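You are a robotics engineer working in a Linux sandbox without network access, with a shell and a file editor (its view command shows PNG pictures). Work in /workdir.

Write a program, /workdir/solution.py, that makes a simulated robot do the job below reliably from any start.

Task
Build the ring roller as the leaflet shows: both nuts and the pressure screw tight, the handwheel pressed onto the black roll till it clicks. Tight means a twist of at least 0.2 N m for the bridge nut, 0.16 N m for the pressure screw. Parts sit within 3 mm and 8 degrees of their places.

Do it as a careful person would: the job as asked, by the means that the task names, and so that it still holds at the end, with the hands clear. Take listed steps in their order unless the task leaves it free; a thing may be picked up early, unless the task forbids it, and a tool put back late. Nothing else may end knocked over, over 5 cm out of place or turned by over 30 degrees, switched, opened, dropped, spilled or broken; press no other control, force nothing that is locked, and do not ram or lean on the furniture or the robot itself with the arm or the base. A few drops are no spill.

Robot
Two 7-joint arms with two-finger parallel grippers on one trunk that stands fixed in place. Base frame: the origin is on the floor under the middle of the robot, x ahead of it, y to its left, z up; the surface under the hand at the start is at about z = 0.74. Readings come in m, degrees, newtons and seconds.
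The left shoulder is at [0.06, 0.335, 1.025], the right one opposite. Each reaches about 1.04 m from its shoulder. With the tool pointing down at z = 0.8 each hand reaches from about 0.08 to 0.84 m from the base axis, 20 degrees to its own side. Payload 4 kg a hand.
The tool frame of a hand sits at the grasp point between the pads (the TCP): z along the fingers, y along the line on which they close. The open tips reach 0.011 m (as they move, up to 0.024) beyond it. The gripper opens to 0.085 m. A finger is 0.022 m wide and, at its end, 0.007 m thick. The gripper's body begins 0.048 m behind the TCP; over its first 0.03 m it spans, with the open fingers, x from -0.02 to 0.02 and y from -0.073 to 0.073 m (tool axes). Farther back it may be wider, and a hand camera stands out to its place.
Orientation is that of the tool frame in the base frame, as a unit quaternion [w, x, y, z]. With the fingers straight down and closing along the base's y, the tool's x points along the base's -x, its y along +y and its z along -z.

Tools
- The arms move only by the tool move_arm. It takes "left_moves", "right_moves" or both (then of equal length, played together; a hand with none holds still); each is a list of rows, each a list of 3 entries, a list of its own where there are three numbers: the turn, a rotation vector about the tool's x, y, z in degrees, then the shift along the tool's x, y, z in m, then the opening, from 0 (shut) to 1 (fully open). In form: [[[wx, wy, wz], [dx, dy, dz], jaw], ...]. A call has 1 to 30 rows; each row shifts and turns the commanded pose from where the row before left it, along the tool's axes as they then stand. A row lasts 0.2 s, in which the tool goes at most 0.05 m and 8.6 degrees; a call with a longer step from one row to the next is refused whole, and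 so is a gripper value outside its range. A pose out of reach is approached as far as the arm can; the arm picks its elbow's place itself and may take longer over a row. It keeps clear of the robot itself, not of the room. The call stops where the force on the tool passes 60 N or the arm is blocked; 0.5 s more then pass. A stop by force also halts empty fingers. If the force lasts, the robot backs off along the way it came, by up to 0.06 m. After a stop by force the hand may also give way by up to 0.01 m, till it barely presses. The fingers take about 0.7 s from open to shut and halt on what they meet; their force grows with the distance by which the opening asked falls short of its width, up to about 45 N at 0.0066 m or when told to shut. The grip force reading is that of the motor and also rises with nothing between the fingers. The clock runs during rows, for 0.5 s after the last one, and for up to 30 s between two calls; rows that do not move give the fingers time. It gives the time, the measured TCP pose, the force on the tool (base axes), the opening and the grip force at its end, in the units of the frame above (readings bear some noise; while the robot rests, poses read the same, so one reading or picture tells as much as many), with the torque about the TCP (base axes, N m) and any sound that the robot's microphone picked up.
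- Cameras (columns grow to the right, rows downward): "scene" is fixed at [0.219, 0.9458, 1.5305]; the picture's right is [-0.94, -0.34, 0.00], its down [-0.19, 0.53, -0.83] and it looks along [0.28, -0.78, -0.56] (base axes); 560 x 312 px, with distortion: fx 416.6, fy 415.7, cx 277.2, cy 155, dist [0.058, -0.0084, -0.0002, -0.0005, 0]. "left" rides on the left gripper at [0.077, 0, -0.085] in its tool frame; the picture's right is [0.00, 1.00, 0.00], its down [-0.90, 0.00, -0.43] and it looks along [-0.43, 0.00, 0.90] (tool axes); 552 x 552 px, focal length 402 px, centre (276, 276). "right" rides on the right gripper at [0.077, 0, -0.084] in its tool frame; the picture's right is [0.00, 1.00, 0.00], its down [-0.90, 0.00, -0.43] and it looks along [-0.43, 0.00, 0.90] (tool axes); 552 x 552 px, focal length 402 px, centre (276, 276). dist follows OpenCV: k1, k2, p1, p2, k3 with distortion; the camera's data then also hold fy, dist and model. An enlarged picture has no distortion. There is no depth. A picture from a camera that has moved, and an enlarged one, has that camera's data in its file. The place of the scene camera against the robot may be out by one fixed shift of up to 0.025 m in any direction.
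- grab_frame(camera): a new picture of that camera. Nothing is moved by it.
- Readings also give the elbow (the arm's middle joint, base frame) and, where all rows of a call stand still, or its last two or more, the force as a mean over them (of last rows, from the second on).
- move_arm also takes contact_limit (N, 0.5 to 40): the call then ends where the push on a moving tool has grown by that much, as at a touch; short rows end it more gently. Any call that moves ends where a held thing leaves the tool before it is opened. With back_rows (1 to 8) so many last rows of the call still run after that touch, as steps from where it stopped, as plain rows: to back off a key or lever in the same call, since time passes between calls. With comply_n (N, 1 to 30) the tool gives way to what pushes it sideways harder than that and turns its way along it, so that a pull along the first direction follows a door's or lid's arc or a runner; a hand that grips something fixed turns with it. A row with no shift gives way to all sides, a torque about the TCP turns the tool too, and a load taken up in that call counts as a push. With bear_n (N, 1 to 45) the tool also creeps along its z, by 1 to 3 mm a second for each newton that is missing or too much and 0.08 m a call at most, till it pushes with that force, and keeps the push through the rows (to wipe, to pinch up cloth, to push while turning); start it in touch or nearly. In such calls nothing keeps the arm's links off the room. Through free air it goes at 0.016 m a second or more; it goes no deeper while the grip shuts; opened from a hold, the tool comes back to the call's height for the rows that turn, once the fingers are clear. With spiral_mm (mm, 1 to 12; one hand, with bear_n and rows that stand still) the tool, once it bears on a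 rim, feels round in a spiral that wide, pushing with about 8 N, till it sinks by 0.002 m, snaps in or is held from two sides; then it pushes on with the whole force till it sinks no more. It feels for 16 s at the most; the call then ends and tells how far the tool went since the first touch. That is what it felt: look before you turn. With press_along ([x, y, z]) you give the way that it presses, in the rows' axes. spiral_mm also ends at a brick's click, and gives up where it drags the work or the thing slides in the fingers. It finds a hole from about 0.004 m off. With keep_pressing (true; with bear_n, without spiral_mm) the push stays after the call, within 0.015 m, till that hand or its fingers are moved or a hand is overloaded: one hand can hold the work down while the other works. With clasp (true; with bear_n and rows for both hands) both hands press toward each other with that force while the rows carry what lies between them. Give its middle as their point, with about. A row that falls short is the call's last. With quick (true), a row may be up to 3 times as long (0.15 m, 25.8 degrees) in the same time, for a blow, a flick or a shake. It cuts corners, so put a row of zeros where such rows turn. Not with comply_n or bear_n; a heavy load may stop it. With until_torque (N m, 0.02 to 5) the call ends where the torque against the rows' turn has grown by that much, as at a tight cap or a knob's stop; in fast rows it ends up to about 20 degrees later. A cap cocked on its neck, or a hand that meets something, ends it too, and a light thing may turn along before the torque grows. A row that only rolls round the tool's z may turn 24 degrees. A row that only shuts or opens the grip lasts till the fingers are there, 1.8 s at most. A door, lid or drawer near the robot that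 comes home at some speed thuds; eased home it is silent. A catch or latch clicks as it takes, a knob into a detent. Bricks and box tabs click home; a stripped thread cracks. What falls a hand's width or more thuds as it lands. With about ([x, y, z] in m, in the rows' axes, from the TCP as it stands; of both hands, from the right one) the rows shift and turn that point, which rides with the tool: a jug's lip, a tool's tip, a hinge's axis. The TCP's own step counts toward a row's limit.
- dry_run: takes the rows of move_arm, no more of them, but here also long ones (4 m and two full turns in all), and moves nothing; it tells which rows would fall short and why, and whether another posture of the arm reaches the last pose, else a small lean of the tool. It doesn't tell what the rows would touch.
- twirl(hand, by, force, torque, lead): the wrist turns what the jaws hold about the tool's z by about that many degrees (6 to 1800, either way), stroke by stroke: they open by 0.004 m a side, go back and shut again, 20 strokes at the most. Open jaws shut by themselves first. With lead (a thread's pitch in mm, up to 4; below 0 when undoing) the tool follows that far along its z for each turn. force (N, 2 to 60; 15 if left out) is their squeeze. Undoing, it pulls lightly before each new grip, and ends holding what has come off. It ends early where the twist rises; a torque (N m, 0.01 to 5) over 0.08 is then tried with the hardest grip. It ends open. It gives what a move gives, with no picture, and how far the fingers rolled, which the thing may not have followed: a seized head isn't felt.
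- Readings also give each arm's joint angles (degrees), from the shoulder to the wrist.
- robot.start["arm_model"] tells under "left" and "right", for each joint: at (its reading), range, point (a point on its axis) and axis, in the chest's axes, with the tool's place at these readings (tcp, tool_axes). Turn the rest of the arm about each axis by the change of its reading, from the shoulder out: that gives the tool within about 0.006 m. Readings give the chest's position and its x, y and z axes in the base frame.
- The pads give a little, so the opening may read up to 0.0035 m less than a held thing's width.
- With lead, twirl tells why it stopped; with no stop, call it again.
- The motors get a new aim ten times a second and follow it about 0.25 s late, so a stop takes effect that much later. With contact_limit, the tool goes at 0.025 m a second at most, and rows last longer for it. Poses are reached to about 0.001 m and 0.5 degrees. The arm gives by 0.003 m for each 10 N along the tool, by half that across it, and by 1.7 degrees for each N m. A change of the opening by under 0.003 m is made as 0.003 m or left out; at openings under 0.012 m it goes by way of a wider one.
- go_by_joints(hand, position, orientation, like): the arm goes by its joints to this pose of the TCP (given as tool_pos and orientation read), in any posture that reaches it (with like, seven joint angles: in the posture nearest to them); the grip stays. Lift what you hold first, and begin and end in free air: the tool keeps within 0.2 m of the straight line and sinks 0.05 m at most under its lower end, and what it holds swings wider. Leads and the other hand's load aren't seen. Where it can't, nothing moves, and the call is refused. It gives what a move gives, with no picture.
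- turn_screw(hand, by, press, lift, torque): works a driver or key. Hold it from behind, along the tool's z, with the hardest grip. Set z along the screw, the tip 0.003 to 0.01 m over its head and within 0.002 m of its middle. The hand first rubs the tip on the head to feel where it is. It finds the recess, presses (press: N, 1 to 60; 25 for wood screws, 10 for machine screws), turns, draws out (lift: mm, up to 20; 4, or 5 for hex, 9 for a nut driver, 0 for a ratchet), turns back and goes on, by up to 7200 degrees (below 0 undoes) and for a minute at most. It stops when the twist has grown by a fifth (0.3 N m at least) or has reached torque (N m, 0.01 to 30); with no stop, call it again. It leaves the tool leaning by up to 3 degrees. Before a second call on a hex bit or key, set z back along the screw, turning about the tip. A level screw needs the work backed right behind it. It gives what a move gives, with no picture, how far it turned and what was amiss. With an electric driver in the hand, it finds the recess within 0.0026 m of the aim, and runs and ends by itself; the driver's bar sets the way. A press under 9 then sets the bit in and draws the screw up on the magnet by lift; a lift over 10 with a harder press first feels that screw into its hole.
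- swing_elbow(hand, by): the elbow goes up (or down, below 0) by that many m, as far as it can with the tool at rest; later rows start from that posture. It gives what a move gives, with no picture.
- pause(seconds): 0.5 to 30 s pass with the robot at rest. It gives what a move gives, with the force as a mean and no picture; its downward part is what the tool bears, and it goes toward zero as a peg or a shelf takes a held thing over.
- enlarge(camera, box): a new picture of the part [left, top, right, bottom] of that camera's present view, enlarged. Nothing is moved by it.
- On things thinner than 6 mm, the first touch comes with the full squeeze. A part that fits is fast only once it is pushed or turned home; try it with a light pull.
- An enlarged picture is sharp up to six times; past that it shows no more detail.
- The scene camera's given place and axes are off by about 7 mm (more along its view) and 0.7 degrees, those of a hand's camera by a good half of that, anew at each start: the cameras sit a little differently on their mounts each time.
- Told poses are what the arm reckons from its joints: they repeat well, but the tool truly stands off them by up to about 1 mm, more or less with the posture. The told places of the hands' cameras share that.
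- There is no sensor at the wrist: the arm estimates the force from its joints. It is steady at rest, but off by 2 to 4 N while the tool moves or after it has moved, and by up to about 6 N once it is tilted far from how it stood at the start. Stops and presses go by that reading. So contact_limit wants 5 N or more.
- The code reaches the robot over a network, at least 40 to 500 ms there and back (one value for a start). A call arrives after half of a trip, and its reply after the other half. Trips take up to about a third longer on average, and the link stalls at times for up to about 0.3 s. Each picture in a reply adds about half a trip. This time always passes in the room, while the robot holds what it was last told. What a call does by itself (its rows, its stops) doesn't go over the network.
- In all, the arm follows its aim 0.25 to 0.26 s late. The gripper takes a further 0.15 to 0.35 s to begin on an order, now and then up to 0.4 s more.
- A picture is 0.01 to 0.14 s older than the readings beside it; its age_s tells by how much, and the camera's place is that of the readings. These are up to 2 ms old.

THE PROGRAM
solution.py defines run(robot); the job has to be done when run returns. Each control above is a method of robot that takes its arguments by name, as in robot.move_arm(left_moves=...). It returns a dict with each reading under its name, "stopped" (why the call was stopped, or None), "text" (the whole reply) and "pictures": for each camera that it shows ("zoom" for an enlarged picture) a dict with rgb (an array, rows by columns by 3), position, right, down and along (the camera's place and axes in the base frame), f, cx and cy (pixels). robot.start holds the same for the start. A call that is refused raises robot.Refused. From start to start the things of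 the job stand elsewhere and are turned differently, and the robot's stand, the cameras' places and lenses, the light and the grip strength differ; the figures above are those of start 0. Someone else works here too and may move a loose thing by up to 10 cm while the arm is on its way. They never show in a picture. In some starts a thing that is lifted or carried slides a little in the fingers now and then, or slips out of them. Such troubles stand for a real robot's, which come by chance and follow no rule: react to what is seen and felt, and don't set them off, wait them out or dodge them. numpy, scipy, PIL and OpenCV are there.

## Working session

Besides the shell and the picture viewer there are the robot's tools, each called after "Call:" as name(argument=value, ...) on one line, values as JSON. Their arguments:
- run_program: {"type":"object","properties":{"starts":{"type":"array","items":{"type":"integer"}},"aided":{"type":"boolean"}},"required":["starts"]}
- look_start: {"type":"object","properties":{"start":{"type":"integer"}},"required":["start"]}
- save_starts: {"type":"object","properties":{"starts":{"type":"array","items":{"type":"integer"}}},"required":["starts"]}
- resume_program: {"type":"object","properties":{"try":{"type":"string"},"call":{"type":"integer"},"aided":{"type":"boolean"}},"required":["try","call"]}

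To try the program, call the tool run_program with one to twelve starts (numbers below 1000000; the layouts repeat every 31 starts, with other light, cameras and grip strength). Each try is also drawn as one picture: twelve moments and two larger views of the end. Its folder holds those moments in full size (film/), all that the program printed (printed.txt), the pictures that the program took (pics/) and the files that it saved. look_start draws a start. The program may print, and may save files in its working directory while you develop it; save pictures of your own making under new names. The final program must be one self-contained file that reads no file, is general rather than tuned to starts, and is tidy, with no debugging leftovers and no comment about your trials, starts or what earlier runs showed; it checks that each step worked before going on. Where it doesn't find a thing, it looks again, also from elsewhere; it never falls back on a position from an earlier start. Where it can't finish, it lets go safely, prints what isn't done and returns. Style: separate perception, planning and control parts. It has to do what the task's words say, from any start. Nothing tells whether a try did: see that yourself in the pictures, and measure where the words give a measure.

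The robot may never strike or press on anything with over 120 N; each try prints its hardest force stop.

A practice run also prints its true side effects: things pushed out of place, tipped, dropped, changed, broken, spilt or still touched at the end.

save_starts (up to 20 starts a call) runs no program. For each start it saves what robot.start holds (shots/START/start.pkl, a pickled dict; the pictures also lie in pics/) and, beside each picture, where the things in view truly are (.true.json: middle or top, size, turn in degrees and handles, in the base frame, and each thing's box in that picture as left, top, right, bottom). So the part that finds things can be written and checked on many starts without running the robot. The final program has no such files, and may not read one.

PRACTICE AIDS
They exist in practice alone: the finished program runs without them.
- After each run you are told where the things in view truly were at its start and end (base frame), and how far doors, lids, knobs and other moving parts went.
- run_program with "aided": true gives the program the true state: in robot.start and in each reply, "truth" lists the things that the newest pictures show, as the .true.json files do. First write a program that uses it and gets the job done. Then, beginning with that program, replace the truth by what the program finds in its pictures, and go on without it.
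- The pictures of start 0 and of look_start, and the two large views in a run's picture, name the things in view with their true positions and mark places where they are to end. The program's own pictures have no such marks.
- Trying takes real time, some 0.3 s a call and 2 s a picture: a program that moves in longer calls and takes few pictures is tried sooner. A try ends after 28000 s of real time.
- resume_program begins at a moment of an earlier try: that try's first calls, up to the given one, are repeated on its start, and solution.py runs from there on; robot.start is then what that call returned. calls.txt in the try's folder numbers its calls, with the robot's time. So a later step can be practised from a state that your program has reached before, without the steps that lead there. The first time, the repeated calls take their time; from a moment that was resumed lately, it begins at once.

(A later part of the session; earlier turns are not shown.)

```bash
cd /workdir; grep -v "  move_arm" runs/008_start0/log.txt | cut -c1-260; head -12 runs/008_start0/calls.txt | cut -c1-200; ls runs/008_start0 | head -50 | tr '\n' ' '
```

```text
[10 27s] calibrate mount [ 0.73 -0.36  0.02] [ 1.8   2.54 -3.91] frame [ 599.78 -156.59  750.18] z [ 0.07  0.02 57.3 ] yaw -90.06 (0.5s)
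[12 31s] find_leaflet v12 0.95 [  5.95 204.29 -10.  ] z[-0.  0.  1.] x[ 1.   -0.04  0.  ] (0.3s)
[15 34s] recognise v15 0.80 bearing block [-126.17  100.12    0.91] z[0. 0. 1.] x[-0.25 -0.97  0.  ] | truth bearing block d[-0.97  0.48  1.09] tilt 0/0 (0.4s)
[16 34s] recognise v16 0.47 idler roll [275.3   59.83  25.21] z[-0.  1.  0.] x[ 0.  0. -1.] | truth idler roll d[0.34 0.05 1.4 ] tilt 90/90 (1.8s)
[17 34s] recognise v17 0.46 idler roll [195.16  59.74  25.71] z[ 0. -1. -0.] x[ 0.  0. -1.] | truth idler roll d[0.33 0.18 1.89] tilt 90/90 (1.8s)
[20 43s] recognise v20 0.77 yoke [-181.34 -193.49   -5.33] z[-0.06 -0.15  0.99] x[ 0.93 -0.37 -0.  ] | truth pressure yoke d[-1.61 -1.29 -1.33] tilt 9/9 (1.7s)
[21 43s] recognise v21 0.83 bearing block [-289.     86.22    0.69] z[-0. -0.  1.] x[-1. -0. -0.] | truth bearing block d[-0.71  0.32  0.87] tilt 0/0 (0.3s)
[22 43s] recognise v22 0.78 bearing block [-201.01 -117.93    1.39] z[0. 0. 1.] x[-0.91 -0.42  0.  ] | truth bearing block d[ 0.05 -0.47  1.57] tilt 0/0 (0.4s)
[23 43s] recognise v23 0.84 bearing block [-248.32  154.67   -0.21] z[-0.32  0.95  0.  ] x[-0.95 -0.32  0.  ] | truth bearing block d[0.16 0.81 0.97] tilt 90/90 (0.3s)
[24 43s] recognise v24 0.75 bearing block [-220.94  -68.99    0.62] z[ 0. -0.  1.] x[-0.86 -0.51  0.  ] | truth bearing block d[ 0.01 -0.59  0.8 ] tilt 0/0 (0.3s)
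[25 43s] recognise v25 0.81 bearing block [-248.92   18.      1.52] z[-0.  0.  1.] x[-0.2   0.98 -0.  ] | truth bearing block d[0.03 0.31 1.7 ] tilt 0/0 (0.4s)
[26 43s] recognise v26 0.80 bridge plate [-322.93 -166.86    1.55] z[0. 0. 1.] x[-1.   -0.06  0.  ] | truth bridge plate d[-0.76 -0.5   1.49] tilt 0/0 (0.2s)
[27 43s] recognise v27 0.10 pressure screw [-344.99  -70.85   58.21] z[-0.27 -0.1  -0.96] x[ 0.83  0.48 -0.29] | truth bridge nut d[ 0.42  1.22 20.11] tilt 163/0 (1.4s)
[28 43s] recognise v28 0.00  (0.7s)
[29 57s]     swing_elbow r 0 {'by': 0.25} p [0.5706, 0.0408, 1.0158] F [1.2, 0.6, -0.9] T [-0.04, 0.22, -0.13] w 0.0852  {'right hand out of reach, approached as far as the arm can': 'row 1'}
[32 59s] recognise v32 0.71 bridge nut [-418.83  -24.45   -2.4 ] z[0. 0. 1.] x[-0.  1. -0.] | truth bridge nut d[ 0.75  0.25 -2.22] tilt 0/0 (0.5s)
[33 59s] recognise v33 0.63 bridge nut [-350.25  -72.92    1.85] z[-0.05 -0.08  1.  ] x[-0.    1.    0.08] | truth bridge nut d[ 0.37 -0.71  1.99] tilt 5/0 (0.2s)
[34 59s] recognise v34 0.01 pressure screw [-539.99 -214.81   48.65] z[-0.34  0.25 -0.91] x[ 0.79 -0.45 -0.42] | truth bridge nut d[-182.38  131.29   11.99] tilt 155/0 (1.5s)
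[35 59s] recognise v35 0.00  (0.8s)
[40 72s] recognise v40 0.68 handwheel [ 371.5  -106.93   25.86] z[ 0.01  1.   -0.  ] x[ 0. -0. -1.] | truth handwheel d[-2.51 -1.21 -2.96] tilt 90/90 (0.3s)
[41 72s] recognise v41 0.57 drive roll [356.03  58.72  24.55] z[-0. -1.  0.] x[ 0. -0. -1.] | truth drive roll d[-0.84 -0.67  0.73] tilt 90/90 (1.9s)
[42 72s] recognise v42 0.47 pressure screw [342.04 100.97   5.44] z[ 0.04  1.   -0.  ] x[-0.01  0.   -1.  ] | truth pressure screw d[-0.11  0.03 -2.38] tilt 90/92 (1.3s)
[45 82s] recognise v45 0.79 screw stand [194.54 -95.31   0.78] z[ 0. -0.  1.] x[-0.  1.  0.] | truth screw stand d[ 0.28 -0.04  0.96] tilt 0/0 (0.4s)
[45 82s] CHECKPOINT survey calls 45 real 128
[45 82s] PRINT missing [] t 81.7 real 128
1 5.6 s move_arm
2 9.0 s move_arm
3 9.4 s grab_frame
4 13.7 s move_arm
5 14.1 s enlarge
6 17.8 s move_arm
7 18.2 s enlarge
8 25.5 s move_arm
9 27.4 s move_arm
10 27.8 s enlarge
11 31.4 s move_arm
12 31.8 s grab_frame
calls.txt ck_survey.pkl film film.png log.txt pics printed.txt solution.py v0003.pkl v0005.pkl v0007.pkl v0010.pkl v0012.pkl v0014.pkl v0015.pkl v0016.pkl v0017.pkl v0019.pkl v0020.pkl v0021.pkl v0022.pkl v0023.pkl v0024.pkl v0025.pkl v0026.pkl v0027.pkl v0028.pkl v0031.pkl v0032.pkl v0033.pkl v0034.pkl v0035.pkl v0037.pkl v0039.pkl v0040.pkl v0041.pkl v0042.pkl v0044.pkl v0045.pkl 
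```

```bash
cd /workdir && ls -la . dev dev/src runs && wc -l dev/src/*.py
```

```text
.:
total 124
drwxr-xr-x  7 agent agent  4096 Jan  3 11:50 .
drwxr-xr-x 22 root  root   4096 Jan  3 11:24 ..
drwxr-xr-x  3 agent agent  4096 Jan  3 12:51 dev
drwxr-xr-x  2 agent agent  4096 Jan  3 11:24 pics
drwxr-xr-x  8 agent agent  4096 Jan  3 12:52 runs
drwxr-xr-x 33 agent agent  4096 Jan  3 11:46 shots
-rw-r--r--  1 agent agent 92228 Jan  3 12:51 solution.py
drwxr-xr-x  3 agent agent  4096 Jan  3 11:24 start0

dev:
total 8720
drwxr-xr-x 3 agent agent    4096 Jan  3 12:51 .
drwxr-xr-x 7 agent agent    4096 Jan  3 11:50 ..
-rw-r--r-- 1 agent agent    2597 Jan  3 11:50 base0.py
-rwxr-xr-x 1 agent agent     311 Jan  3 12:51 build.sh
-rw-r--r-- 1 agent agent     278 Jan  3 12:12 cal0_left.pkl
-rw-r--r-- 1 agent agent     278 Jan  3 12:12 cal0_right.pkl
-rw-r--r-- 1 agent agent    3352 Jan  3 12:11 fitshape.py
-rw-r--r-- 1 agent agent     611 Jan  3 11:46 lay.py
-rw-r--r-- 1 agent agent    1404 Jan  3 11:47 lay2.py
-rw-r--r-- 1 agent agent     280 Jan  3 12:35 lib.py
-rw-r--r-- 1 agent agent    2397 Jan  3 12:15 lib0.py
-rw-r--r-- 1 agent agent 1915465 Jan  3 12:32 m.png
-rw-r--r-- 1 agent agent 4948922 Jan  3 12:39 m1.png
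-rw-r--r-- 1 agent agent 1950417 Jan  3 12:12 m2.png
-rw-r--r-- 1 agent agent     339 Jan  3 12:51 main_survey.py
-rw-r--r-- 1 agent agent     819 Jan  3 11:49 mont.py
-rw-r--r-- 1 agent agent    3862 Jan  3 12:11 shapes0.py
drwxr-xr-x 2 agent agent    4096 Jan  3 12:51 src
-rw-r--r-- 1 agent agent     452 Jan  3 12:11 t1.py
-rw-r--r-- 1 agent agent    1608 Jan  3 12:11 t2.py
-rw-r--r-- 1 agent agent    1732 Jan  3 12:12 t3.py
-rw-r--r-- 1 agent agent    1908 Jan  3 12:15 t4.py
-rw-r--r-- 1 agent agent    1450 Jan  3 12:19 t5.py
-rw-r--r-- 1 agent agent    2111 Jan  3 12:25 t6.py
-rw-r--r-- 1 agent agent     726 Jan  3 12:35 t7.py
-rw-r--r-- 1 agent agent     513 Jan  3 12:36 t8.py
-rw-r--r-- 1 agent agent    1469 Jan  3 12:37 t9.py
-rw-r--r-- 1 agent agent    6344 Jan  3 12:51 tail.py

dev/src:
total 108
drwxr-xr-x 2 agent agent  4096 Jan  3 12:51 .
drwxr-xr-x 3 agent agent  4096 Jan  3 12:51 ..
-rw-r--r-- 1 agent agent  8561 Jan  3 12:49 00_head.py
-rw-r--r-- 1 agent agent 10769 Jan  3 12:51 10_models.py
-rw-r--r-- 1 agent agent  8917 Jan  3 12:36 20_see.py
-rw-r--r-- 1 agent agent 14695 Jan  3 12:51 25_find.py
-rw-r--r-- 1 agent agent 22209 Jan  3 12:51 30_plan.py
-rw-r--r-- 1 agent agent 12818 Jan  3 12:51 40_hand.py
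-rw-r--r-- 1 agent agent  7576 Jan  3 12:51 50_job.py

runs:
total 32
drwxr-xr-x 8 agent agent 4096 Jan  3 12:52 .
drwxr-xr-x 7 agent agent 4096 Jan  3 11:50 ..
drwxr-xr-x 4 agent agent 4096 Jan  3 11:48 003_start0
drwxr-xr-x 4 agent agent 4096 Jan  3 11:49 004_start0
drwxr-xr-x 4 agent agent 4096 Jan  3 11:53 005_start0
drwxr-xr-x 4 agent agent 4096 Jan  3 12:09 006_start0
drwxr-xr-x 4 agent agent 4096 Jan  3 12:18 007_start0
drwxr-xr-x 4 agent agent 4096 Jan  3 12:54 008_start0
  216 dev/src/00_head.py
  230 dev/src/10_models.py
  174 dev/src/20_see.py
  292 dev/src/25_find.py
  435 dev/src/30_plan.py
  269 dev/src/40_hand.py
  158 dev/src/50_job.py
 1774 total
```

```bash
cd /workdir && cat dev/src/00_head.py dev/src/10_models.py
```

```text
"""Builds the ring roller: bearing blocks, rolls, yoke, bridge, nuts, screw and handwheel.

The file has five parts: geometry, models, perception, planning and control (with the job's
sequence at its end). Lengths are in metres and poses are 4 x 4 matrices in the base frame;
only the drawings of the parts are given in millimetres.
"""
import dataclasses
import functools
import itertools

import cv2
import numpy as np
from scipy.optimize import least_squares
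from scipy.spatial import ConvexHull
from scipy.spatial.distance import cdist
from scipy.spatial.transform import Rotation

# ======================================================================================
# Geometry
# ======================================================================================

MM = 0.001
X, Y, Z = np.eye(3)


def unit(v):
    v = np.asarray(v, float)
    return v / np.maximum(np.linalg.norm(v, axis=-1, keepdims=True), 1e-12)


def pose_of(rotation=np.eye(3), position=(0, 0, 0)):
    pose = np.eye(4)
    pose[:3, :3], pose[:3, 3] = rotation, position
    return pose


def shift(x=0.0, y=0.0, z=0.0):
    return pose_of(position=(x, y, z))


def rotation_of(vector):
    return cv2.Rodrigues(np.array(vector, float))[0]


def vector_of(rotation):
    return Rotation.from_matrix(rotation[:3, :3]).as_rotvec()


def turn(axis, degrees):
    return pose_of(rotation_of(unit(axis) * np.radians(degrees)))


def small_motion(six):
    """The pose for a rotation vector followed by a shift."""
    return pose_of(rotation_of(six[:3]), six[3:6])


def inverse(pose):
    return pose_of(pose[:3, :3].T, -pose[:3, :3].T @ pose[:3, 3])


def apply(pose, points):
    return np.asarray(points) @ pose[:3, :3].T + pose[:3, 3]


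def moved(pose, by):
    """The pose shifted by a vector in base axes."""
    return pose_of(pose[:3, :3], pose[:3, 3] + by)


def distance(a, b):
    return float(np.linalg.norm(a[:3, 3] - b[:3, 3]))


def angle_between(u, v):
    return float(np.degrees(np.arccos(np.clip(unit(u) @ unit(v), -1, 1))))


def angle_apart(a, b):
    return float(np.degrees(np.arccos(np.clip((np.sum(a[:3, :3] * b[:3, :3]) - 1) / 2, -1, 1))))


def swing(u, v):
    """The least rotation that takes direction u to direction v."""
    axis = np.cross(unit(u), unit(v))
    if np.linalg.norm(axis) < 1e-9:
        axis = np.cross(u, X if abs(unit(u)[0]) < 0.9 else Y)
    return turn(axis, angle_between(u, v))


def blend(a, b, share):
    rotation = a[:3, :3] @ rotation_of(share * vector_of(inverse(a) @ b))
    return pose_of(rotation, a[:3, 3] + share * (b[:3, 3] - a[:3, 3]))


class Solid:
    """A union of convex pieces, each given by its corners."""

    def __init__(self, pieces):
        self.pieces = [np.asarray(piece, float) for piece in pieces]
        self.faces = [self._faces(piece) for piece in self.pieces]
        self.planes = np.vstack(self.faces)
        self.first = np.cumsum([0] + [len(faces) for faces in self.faces[:-1]])
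        self.cuts = np.cumsum([len(piece) for piece in self.pieces[:-1]], dtype=int)
        corners = np.vstack(self.pieces)
        self.corners = corners[ConvexHull(corners).vertices]
        self.middle = (corners.min(0) + corners.max(0)) / 2
        self.radius = float(np.linalg.norm(corners - self.middle, axis=1).max())

    @staticmethod
    def _faces(piece):
        planes = ConvexHull(piece).equations
        _, keep = np.unique(np.round(planes, 5) + 0.0, axis=0, return_index=True)
        return planes[keep]

    def gap(self, points):
        """A lower bound of each point's distance from the solid; negative inside."""
        heights = self.planes[:, :3] @ points.T + self.planes[:, 3:]
        return np.maximum.reduceat(heights, self.first).min(0)

    def hides(self, points, eye, slack=0.12 * MM):
        """Which of the points the solid hides from the eye."""
        start = self.planes[:, :3] @ points.T + (self.planes[:, 3:] + slack)
        end = (self.planes[:, :3] @ eye + self.planes[:, 3] + slack)[:, None]
        crossing = start / np.where(np.abs(start - end) < 1e-12, 1e-12, start - end)
        enter = np.where(start > 0, np.where(end > 0, 2.0, crossing), 0.0)
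        leave = np.where((start <= 0) & (end > 0), crossing, 1.0)
        return (np.maximum.reduceat(enter, self.first)
                < np.minimum.reduceat(leave, self.first)).any(0)


def box(x, y, z):
    return np.array(list(itertools.product(x, y, z)), float)


def prism(outline_xz, y):
    return np.array([(x, side, z) for x, z in outline_xz for side in y], float)


def circle(radius, z, count, at=(0, 0)):
    angles = (np.arange(count) + 0.5) * 2 * np.pi / count
    return np.c_[at[0] + radius * np.cos(angles), at[1] + radius * np.sin(angles),
                 np.full(count, float(z))]


def mirrored(pieces, *axes):
    """The pieces together with their mirror images across each of the given axes."""
    for axis in axes:
        pieces = pieces + [piece * (1 - 2 * np.eye(3)[axis]) for piece in pieces]
    return pieces


class Shape(Solid):
    """A solid with the edges that a camera sees on it, drawn in millimetres.

    flats are convex pieces, drums are turned pieces ((x, y), [(radius, z), ...]) along z,
    and rims are further circles ((x, y), radius, z), such as the mouths of holes.
    """

    def __init__(self, flats=(), drums=(), rims=(), spacing=1.5):
        turned = [np.vstack([circle(r, z, 20, at) for r, z in profile]) for at, profile in drums]
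        super().__init__([piece * MM for piece in list(flats) + turned])
        self.spacing = spacing * MM
        rims = list(rims) + [(at, r, z) for at, profile in drums for r, z in profile]
        edges = [self._creases(k) for k in range(len(flats))]
        for at, radius, z in rims:
            points = circle(radius, z, max(12, int(2 * np.pi * radius / spacing)), at)
            edges.append(np.c_[points * MM, unit(np.cross(Z, points - (*at, z)))])
        edges = np.vstack(edges)
        _, keep = np.unique(np.round(edges[:, :3] / (0.1 * MM)) + 0.0, axis=0, return_index=True)
        self.edges = edges[keep]
        self.flanks = np.array([
            (*at, r0 + share * (r1 - r0), z0 + share * (z1 - z0))
            for at, profile in drums for (r0, z0), (r1, z1) in zip(profile, profile[1:])
            if abs(r1 - r0) < 0.01 for share in self._shares((z1 - z0) * MM)]).reshape(-1, 4) * MM

    def _shares(self, length):
        count = int(round(abs(length) / self.spacing))
        return (np.arange(count) + 0.5) / max(count, 1)

    def _creases(self, index):
        """Points and directions along those edges of a piece that are edges of the whole."""
        piece, faces = self.pieces[index], self.faces[index]
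        touches = np.abs(faces[:, :3] @ piece.T + faces[:, 3:]) < 1e-7
        found = [np.zeros((0, 6))]
        ring = circle(0.1 * MM, 0, 24)
        for i, j in itertools.combinations(range(len(faces)), 2):
            ends = piece[touches[i] & touches[j]]
            if len(ends) < 2 or faces[i, :3] @ faces[j, :3] > 0.92:
                continue
            along = unit(ends[-1] - ends[0])
            points = ends[0] + np.outer(self._shares(np.linalg.norm(ends[-1] - ends[0])),
                                        ends[-1] - ends[0])
            around = ring[:, :1] * faces[i, :3] + ring[:, 1:2] * np.cross(along, faces[i, :3])
            inside = self.gap((points[:, None] + around).reshape(-1, 3)) < 1e-7
            filled = inside.reshape(len(points), len(ring)).sum(1)
            points = points[(np.abs(filled - 12) > 1) & (filled < 23)]
            found.append(np.c_[points, np.tile(along, (len(points), 1))])
        return np.vstack(found)

    def outline(self, eye):
        """Points and directions of the edges and round flanks that are seen from the eye."""
        edges = [self.edges]
        if len(self.flanks):
            towards = eye[:2] - self.flanks[:, :2]
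            ratio = self.flanks[:, 2] / np.maximum(np.linalg.norm(towards, axis=1), 1e-9)
            flanks, towards = self.flanks[ratio < 0.9], towards[ratio < 0.9]
            for side in (-1, 1):
                angle = np.arctan2(towards[:, 1], towards[:, 0]) + side * np.arccos(ratio[ratio < 0.9])
                edges.append(np.c_[flanks[:, 0] + flanks[:, 2] * np.cos(angle),
                                   flanks[:, 1] + flanks[:, 2] * np.sin(angle),
                                   flanks[:, 3], np.tile(Z, (len(flanks), 1))])
        edges = np.vstack(edges)
        edges = edges[~self.hides(edges[:, :3], eye)]
        return edges[:, :3], edges[:, 3:]



# ======================================================================================
# Models: the kit, its bench and the gripper, drawn in millimetres
# ======================================================================================
# The frame's axes serve for the whole bench: x to the robot's right, y away from the robot,
# z up from the board.


def frame_shape():
    cheek = (24, 36)
    quarter = [box((0, 72.2), cheek, (10, 26)),
               box((0, 12.4), cheek, (26, 52)),
               prism([(56.55, 26), (72.2, 26), (72.2, 52), (58.55, 52), (56.55, 49)], cheek),
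               prism([(12.4, 26), (31.75, 26), (31.75, 49), (27, 56), (12.4, 56)], cheek),
               prism([(12.4, 56), (27, 56), (27, 104), (14.4, 104), (12.4, 101)], cheek)]
    stud = [(4, 104), (4, 125), (3, 126)]
    return Shape([box((-95, 95), (-58, 58), (2, 10))] + mirrored(quarter, 0, 1),
                 [((20, -30), stud), ((-20, 30), stud)], spacing=2.5)


def block_shape():
    faces = (-9.5, 9.5)
    bed = [(6.35 * np.sin(a), 16 - 6.35 * np.cos(a)) for a in np.radians(np.arange(0, 91, 18))]
    half = [prism([(x0, 0), (x1, 0), (x1, z1), (x0, z0)], faces)
            for (x0, z0), (x1, z1) in zip(bed, bed[1:])]
    half.append(prism([(6.35, 0), (12, 0), (12, 20), (8.35, 20), (6.35, 17.45)], faces))
    return Shape(mirrored(half, 0) + mirrored([box((12, 15), (6.58, 9.5), (0, 20))], 0, 1),
                 spacing=1.2)


def roll_shape(*end):
    body = [[(17.5, -20), (19, -18.5), (19, -4)], [(17, -4), (17, 4)],
            [(19, 4), (19, 18.5), (17.5, 20)], [(5.3, -42), (6, -41.3), (6, -20)]]
    return Shape(drums=[((0, 0), profile) for profile in body + list(end)], spacing=2)


def yoke_shape():
    leg = box((-12, 12), (23.6, 39.6), (2, 18))
    trim = [box((12, 15), (36.6, 39.6), (4, 28)), box((6.5, 12), (23.6, 39.6), (0, 2))]
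    return Shape([box((-12, 12), (-39.6, 39.6), (18, 28))] + mirrored([leg], 1)
                 + mirrored(trim, 0, 1), spacing=2)


def plate_shape():
    corner = np.radians(np.arange(0, 91, 22.5))
    slab = np.array([(25 + 4 * np.cos(a), 37 + 4 * np.sin(a), z) for a in corner for z in (0, 8)])
    holes = [(at, 4.45, z) for at in ((20, -30), (-20, 30)) for z in (0, 8)]
    return Shape([np.vstack(mirrored([slab], 0, 1))], [((0, 0), [(9.4, 8), (9.4, 15.5)])],
                 holes + [((0, 0), 6.3, 16)], spacing=2)


def turned_shape(profiles, rims=(), spacing=1.5):
    return Shape(drums=[((0, 0), profile) for profile in profiles],
                 rims=[((0, 0), radius, z) for radius, z in rims], spacing=spacing)


UPRIGHT, UPSIDE_DOWN = np.eye(4), turn(X, 180)
ON_SIDE, ON_END = turn(X, 90), turn(Y, 90)


@dataclasses.dataclass(eq=False)
class Kind:
    """A kind of part.

    rests are the ways in which it can lie, berths those in which it may be put down. A turned part is the same all round its z, any
    other after half a turn. Each grip is (closing axis, width, patches), the patches being
    the rectangles on which the pads bear: (range across, range along z).
    """
    name: str
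    shape: Shape
    colour: str
    count: int
    rests: tuple
    berths: tuple = (UPRIGHT,)
    turned: bool = False
    grips: tuple = ()


FRAME = Kind("frame", frame_shape(), "green", 1, (UPRIGHT,))
BLOCK = Kind("bearing block", block_shape(), "yellow", 6, (UPRIGHT, ON_SIDE, ON_END, UPSIDE_DOWN),
             berths=(UPRIGHT, ON_SIDE, ON_END),
             grips=((Y, 19, [((-15, 15), (0, 10)), ((-15, -7), (10, 20)), ((7, 15), (10, 20))]),
                    (X, 30, [((-9.5, -6.5), (0, 20)), ((6.5, 9.5), (0, 20))])))
ROLL_GRIPS = ((Y, 38, [((0, 0), (-18, -4)), ((0, 0), (4, 18))]),)
IDLER = Kind("idler roll", roll_shape([(6, 20), (6, 41.3), (5.3, 42)]), "grey", 2, (ON_END,),
             turned=True, grips=ROLL_GRIPS)
DRIVE = Kind("drive roll", roll_shape([(6, 20), (6, 44)], [(5, 44), (5, 58), (3.3, 60)]), "grey",
             1, (ON_END,), turned=True, grips=ROLL_GRIPS)
YOKE = Kind("yoke", yoke_shape(), "yellow", 1, (UPRIGHT, ON_END, UPSIDE_DOWN), (UPRIGHT, ON_END),
            grips=((X, 24, [((-24, 24), (18, 28))]), (Y, 79.2, [((-12, 12), (4, 28))])))
PLATE = Kind("bridge plate", plate_shape(), "red", 1, (UPRIGHT, UPSIDE_DOWN),
             grips=((X, 58, [((-36, 36), (0, 8))]),))
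NUT = Kind("bridge nut", turned_shape([[(8, 0), (8, 10)], [(13.3, 10), (13.3, 21.4), (12.9, 22)]],
                                      [(4.8, 0), (4.8, 22)], spacing=1.2),
           "yellow", 2, (UPRIGHT, ON_END, UPSIDE_DOWN), (UPRIGHT, ON_END), turned=True,
           grips=((Y, 27, [((0, 0), (10, 22))]),))
SCREW = Kind("pressure screw",
             turned_shape([[(4, 0), (4.8, 1), (4.8, 18.5)], [(8, 18.5), (8, 22.5)],
                           [(5, 22.5), (5, 45)], [(16.6, 45), (16.6, 57)]]),
             "grey", 1, (turn(Y, 75), ON_END, UPRIGHT, UPSIDE_DOWN), (turn(Y, 75),), turned=True,
             grips=((Y, 34, [((0, 0), (45, 57))]),))
WHEEL = Kind("handwheel", turned_shape([[(29, 0), (29, 12)], [(11, 12), (11, 30)]], [(6.3, 30)], 2),
             "red", 1, (ON_END, UPRIGHT), turned=True, grips=((Y, 58, [((0, 0), (0, 12))]),))
STAND = Kind("screw stand", Shape([box((-22, 22), (-22, 22), (0, 26))], rims=[((0, 0), 5.5, 26)],
                                  spacing=2), "grey", 1, (UPRIGHT,))
LOOSE_KINDS = (BLOCK, NUT, YOKE, PLATE, WHEEL, IDLER, DRIVE, SCREW, STAND)


@dataclasses.dataclass(eq=False)
class Seat:
    """A place that takes a part, in the axes of the part that it belongs to.

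    The part goes in along the way, and first meets the seat when it is still depth short.
    A part with a pitch is screwed home, to that twist.
    """
    name: str
    kind: Kind
    place: np.ndarray
    depth: float
    host: Kind = FRAME
    way: tuple = (0, 0, -1)
    pitch: float = 0.0
    twist: float = 0.0


def at(x, y, z):
    return shift(x * MM, y * MM, z * MM)


TO_FRONT, TO_BACK = turn(Z, -90) @ ON_END, turn(Z, 90) @ ON_END
ROWS, SIDES = (("back", 30), ("front", -30)), (("left", -44.15), ("right", 44.15))
LEAFLET_STEPS = (
    [Seat(f"{row} {side} block", BLOCK, at(x, y, 26), 27 * MM)
     for row, y in ROWS for side, x in SIDES]
    + [Seat(f"{side} idler", IDLER, at(x, 0, 41.65) @ TO_FRONT, 23 * MM) for side, x in SIDES]
    + [Seat(f"{row} middle block", BLOCK, at(0, y, 52), 52 * MM) for row, y in ROWS]
    + [Seat("drive roll", DRIVE, at(0, 0, 67.65) @ TO_FRONT, 42 * MM),
       Seat("yoke", YOKE, at(0, 0, 72), 32 * MM),
       Seat("bridge plate", PLATE, at(0, 0, 104), 22 * MM)]
    + [Seat(f"{row} nut", NUT, at(-y / 1.5, y, 112), 14 * MM, pitch=1.25, twist=0.2)
       for row, y in ROWS]
    + [Seat("pressure screw", SCREW, at(0, 0, -4), 20 * MM, host=PLATE, pitch=1.5, twist=0.16),
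       Seat("handwheel", WHEEL, at(0, -74, 67.65) @ TO_BACK, 16 * MM, way=(0, 1, 0))])
IN_STAND = Seat("stand", SCREW, at(0, 0, 7.5), 18.5 * MM, host=STAND)

TABLE_HEIGHT, TABLE_LEVEL = 0.74, -10 * MM
BOARD_SPAN = np.array([(-430, -186), (430, 131)]) * MM
WORK_SPAN = np.array([(-560, -243), (560, 330)]) * MM
WALLS = np.array([620, 580]) * MM
CRADLES = (195, 275, 355)
BOARD = Solid([box(*BOARD_SPAN.T, (TABLE_LEVEL, 0))])
FITTINGS = Solid([piece * MM for piece in
                  mirrored([box((75, 103), (40, 64), (0, 6))], 0, 1)
                  + [prism([(x, 0), (x + 16 * side, 0), (x + 16 * side, 26), (x + 10 * side, 26),
                            (x, 15)], (y - 5, y + 5))
                     for x in CRADLES for y in (26, 90) for side in (-1, 1)]
                  + [box((339, 401), (-113, -85), (0, 12))]])
CLOTH_CORNER = Solid([box((-800, -520), (0, 340), (-10, 90)) * MM])
CARD = Shape([apply(turn(X, -30), box((-212.5, 212.5), (0, 3), (2, 305)))], spacing=6)
LEAFLET = Solid([np.vstack([CARD.corners, box((-0.213, 0.213), (0, 0.16), (0, 0.003))])])

PAD_LENGTH, PAD_HALF_WIDTH, FULL_OPENING = 37.5 * MM, 11 * MM, 85 * MM
PALM = Solid([np.vstack([box((-13, 13), (-20, 20), [-48]), box((-13, 13), (-43, 43), (-85, -101))]) * MM])
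HAND_BODY = Solid([piece * MM for piece in [
    np.vstack([circle(39, -101, 12), circle(39, -170, 12), circle(47, -310, 12)]),
    box((38, 99), (-14, 14), (-120, -81.5)), box((30, 80), (-45, 45), (-169, -136)),
    box((-53, -30), (-18, 18), (-118, -82))]])
CAMERA_IN_TOOL = at(77, 0, -85) @ turn(Y, -25.5) @ turn(Z, 90)


def tip_reach(width):
    """How far the fingertips reach beyond the tool centre at an opening."""
    return (np.sqrt(57.5 ** 2 - (width / MM / 2 - 5.7) ** 2) - 33) * MM


@functools.cache
def fingers(millimetres):
    """Both fingers with their links, in the tool's axes, at an opening."""
    half, tip, shut = millimetres / 2, tip_reach(millimetres * MM) / MM, 1 - millimetres / 85

    def link(half_width, *joints):
        return np.array([(x, y + dy, z + dz) for y, z, radius in joints
                         for dy, dz, _ in circle(radius, 0, 8) for x in (-half_width, half_width)])

    knuckle = (half + 7.5, tip - 44.5, 6.3)
    pad = [(0, 0), (7.5, 0), (12.5, 5), (14, 40), (0, 40)]
    return Solid([piece * MM for piece in mirrored([
        np.array([(x, half + y, tip - z) for y, z in pad for x in (-11, 11)]),
        link(14, knuckle, (half + 25.5, tip - 51, 7), (62 - 7 * shut ** 2, 24 * shut - 87, 10)),
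        link(19.5, (13.2, -77.5, 6.3), (0.7 * half + 9.2, 0.7 * tip - 54.4, 6.3)),
        link(14, (13.2, -77.5, 6.3), knuckle)], 1)])


@dataclasses.dataclass(eq=False)
class Part:
    kind: Kind
    pose: np.ndarray
    seat: Seat = None


class Bench:
    """What is known of the bench: the frame, the leaflet and the parts that were found."""

    def __init__(self, origin):
        self.origin = origin
        self.leaflet = origin @ shift(0, 0.1, TABLE_LEVEL)
        self.parts = []

    def host(self, seat):
        """The pose of the thing that the seat belongs to."""
        if seat.host is FRAME:
            return self.origin
        return next((part.pose for part in self.parts if part.kind is seat.host), None)

    def bodies(self, without=()):
        """Everything that stands on the board and the table, as (solid, pose)."""
        return ([(solid, self.origin) for solid in (FRAME.shape, FITTINGS, CLOTH_CORNER)]
                + [(LEAFLET, self.leaflet)]
                + [(part.kind.shape, part.pose) for part in self.parts if part not in without])

    def missing(self):
        return [kind for kind in LOOSE_KINDS
                if sum(part.kind is kind for part in self.parts) < kind.count]

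    def floor(self, point):
        """The spot of the board or the table under a point."""
        local = apply(inverse(self.origin), point)
        on_board = ((local[:2] > BOARD_SPAN[0]) & (local[:2] < BOARD_SPAN[1])).all()
        return apply(self.origin, (*local[:2], 0 if on_board else TABLE_LEVEL))
```

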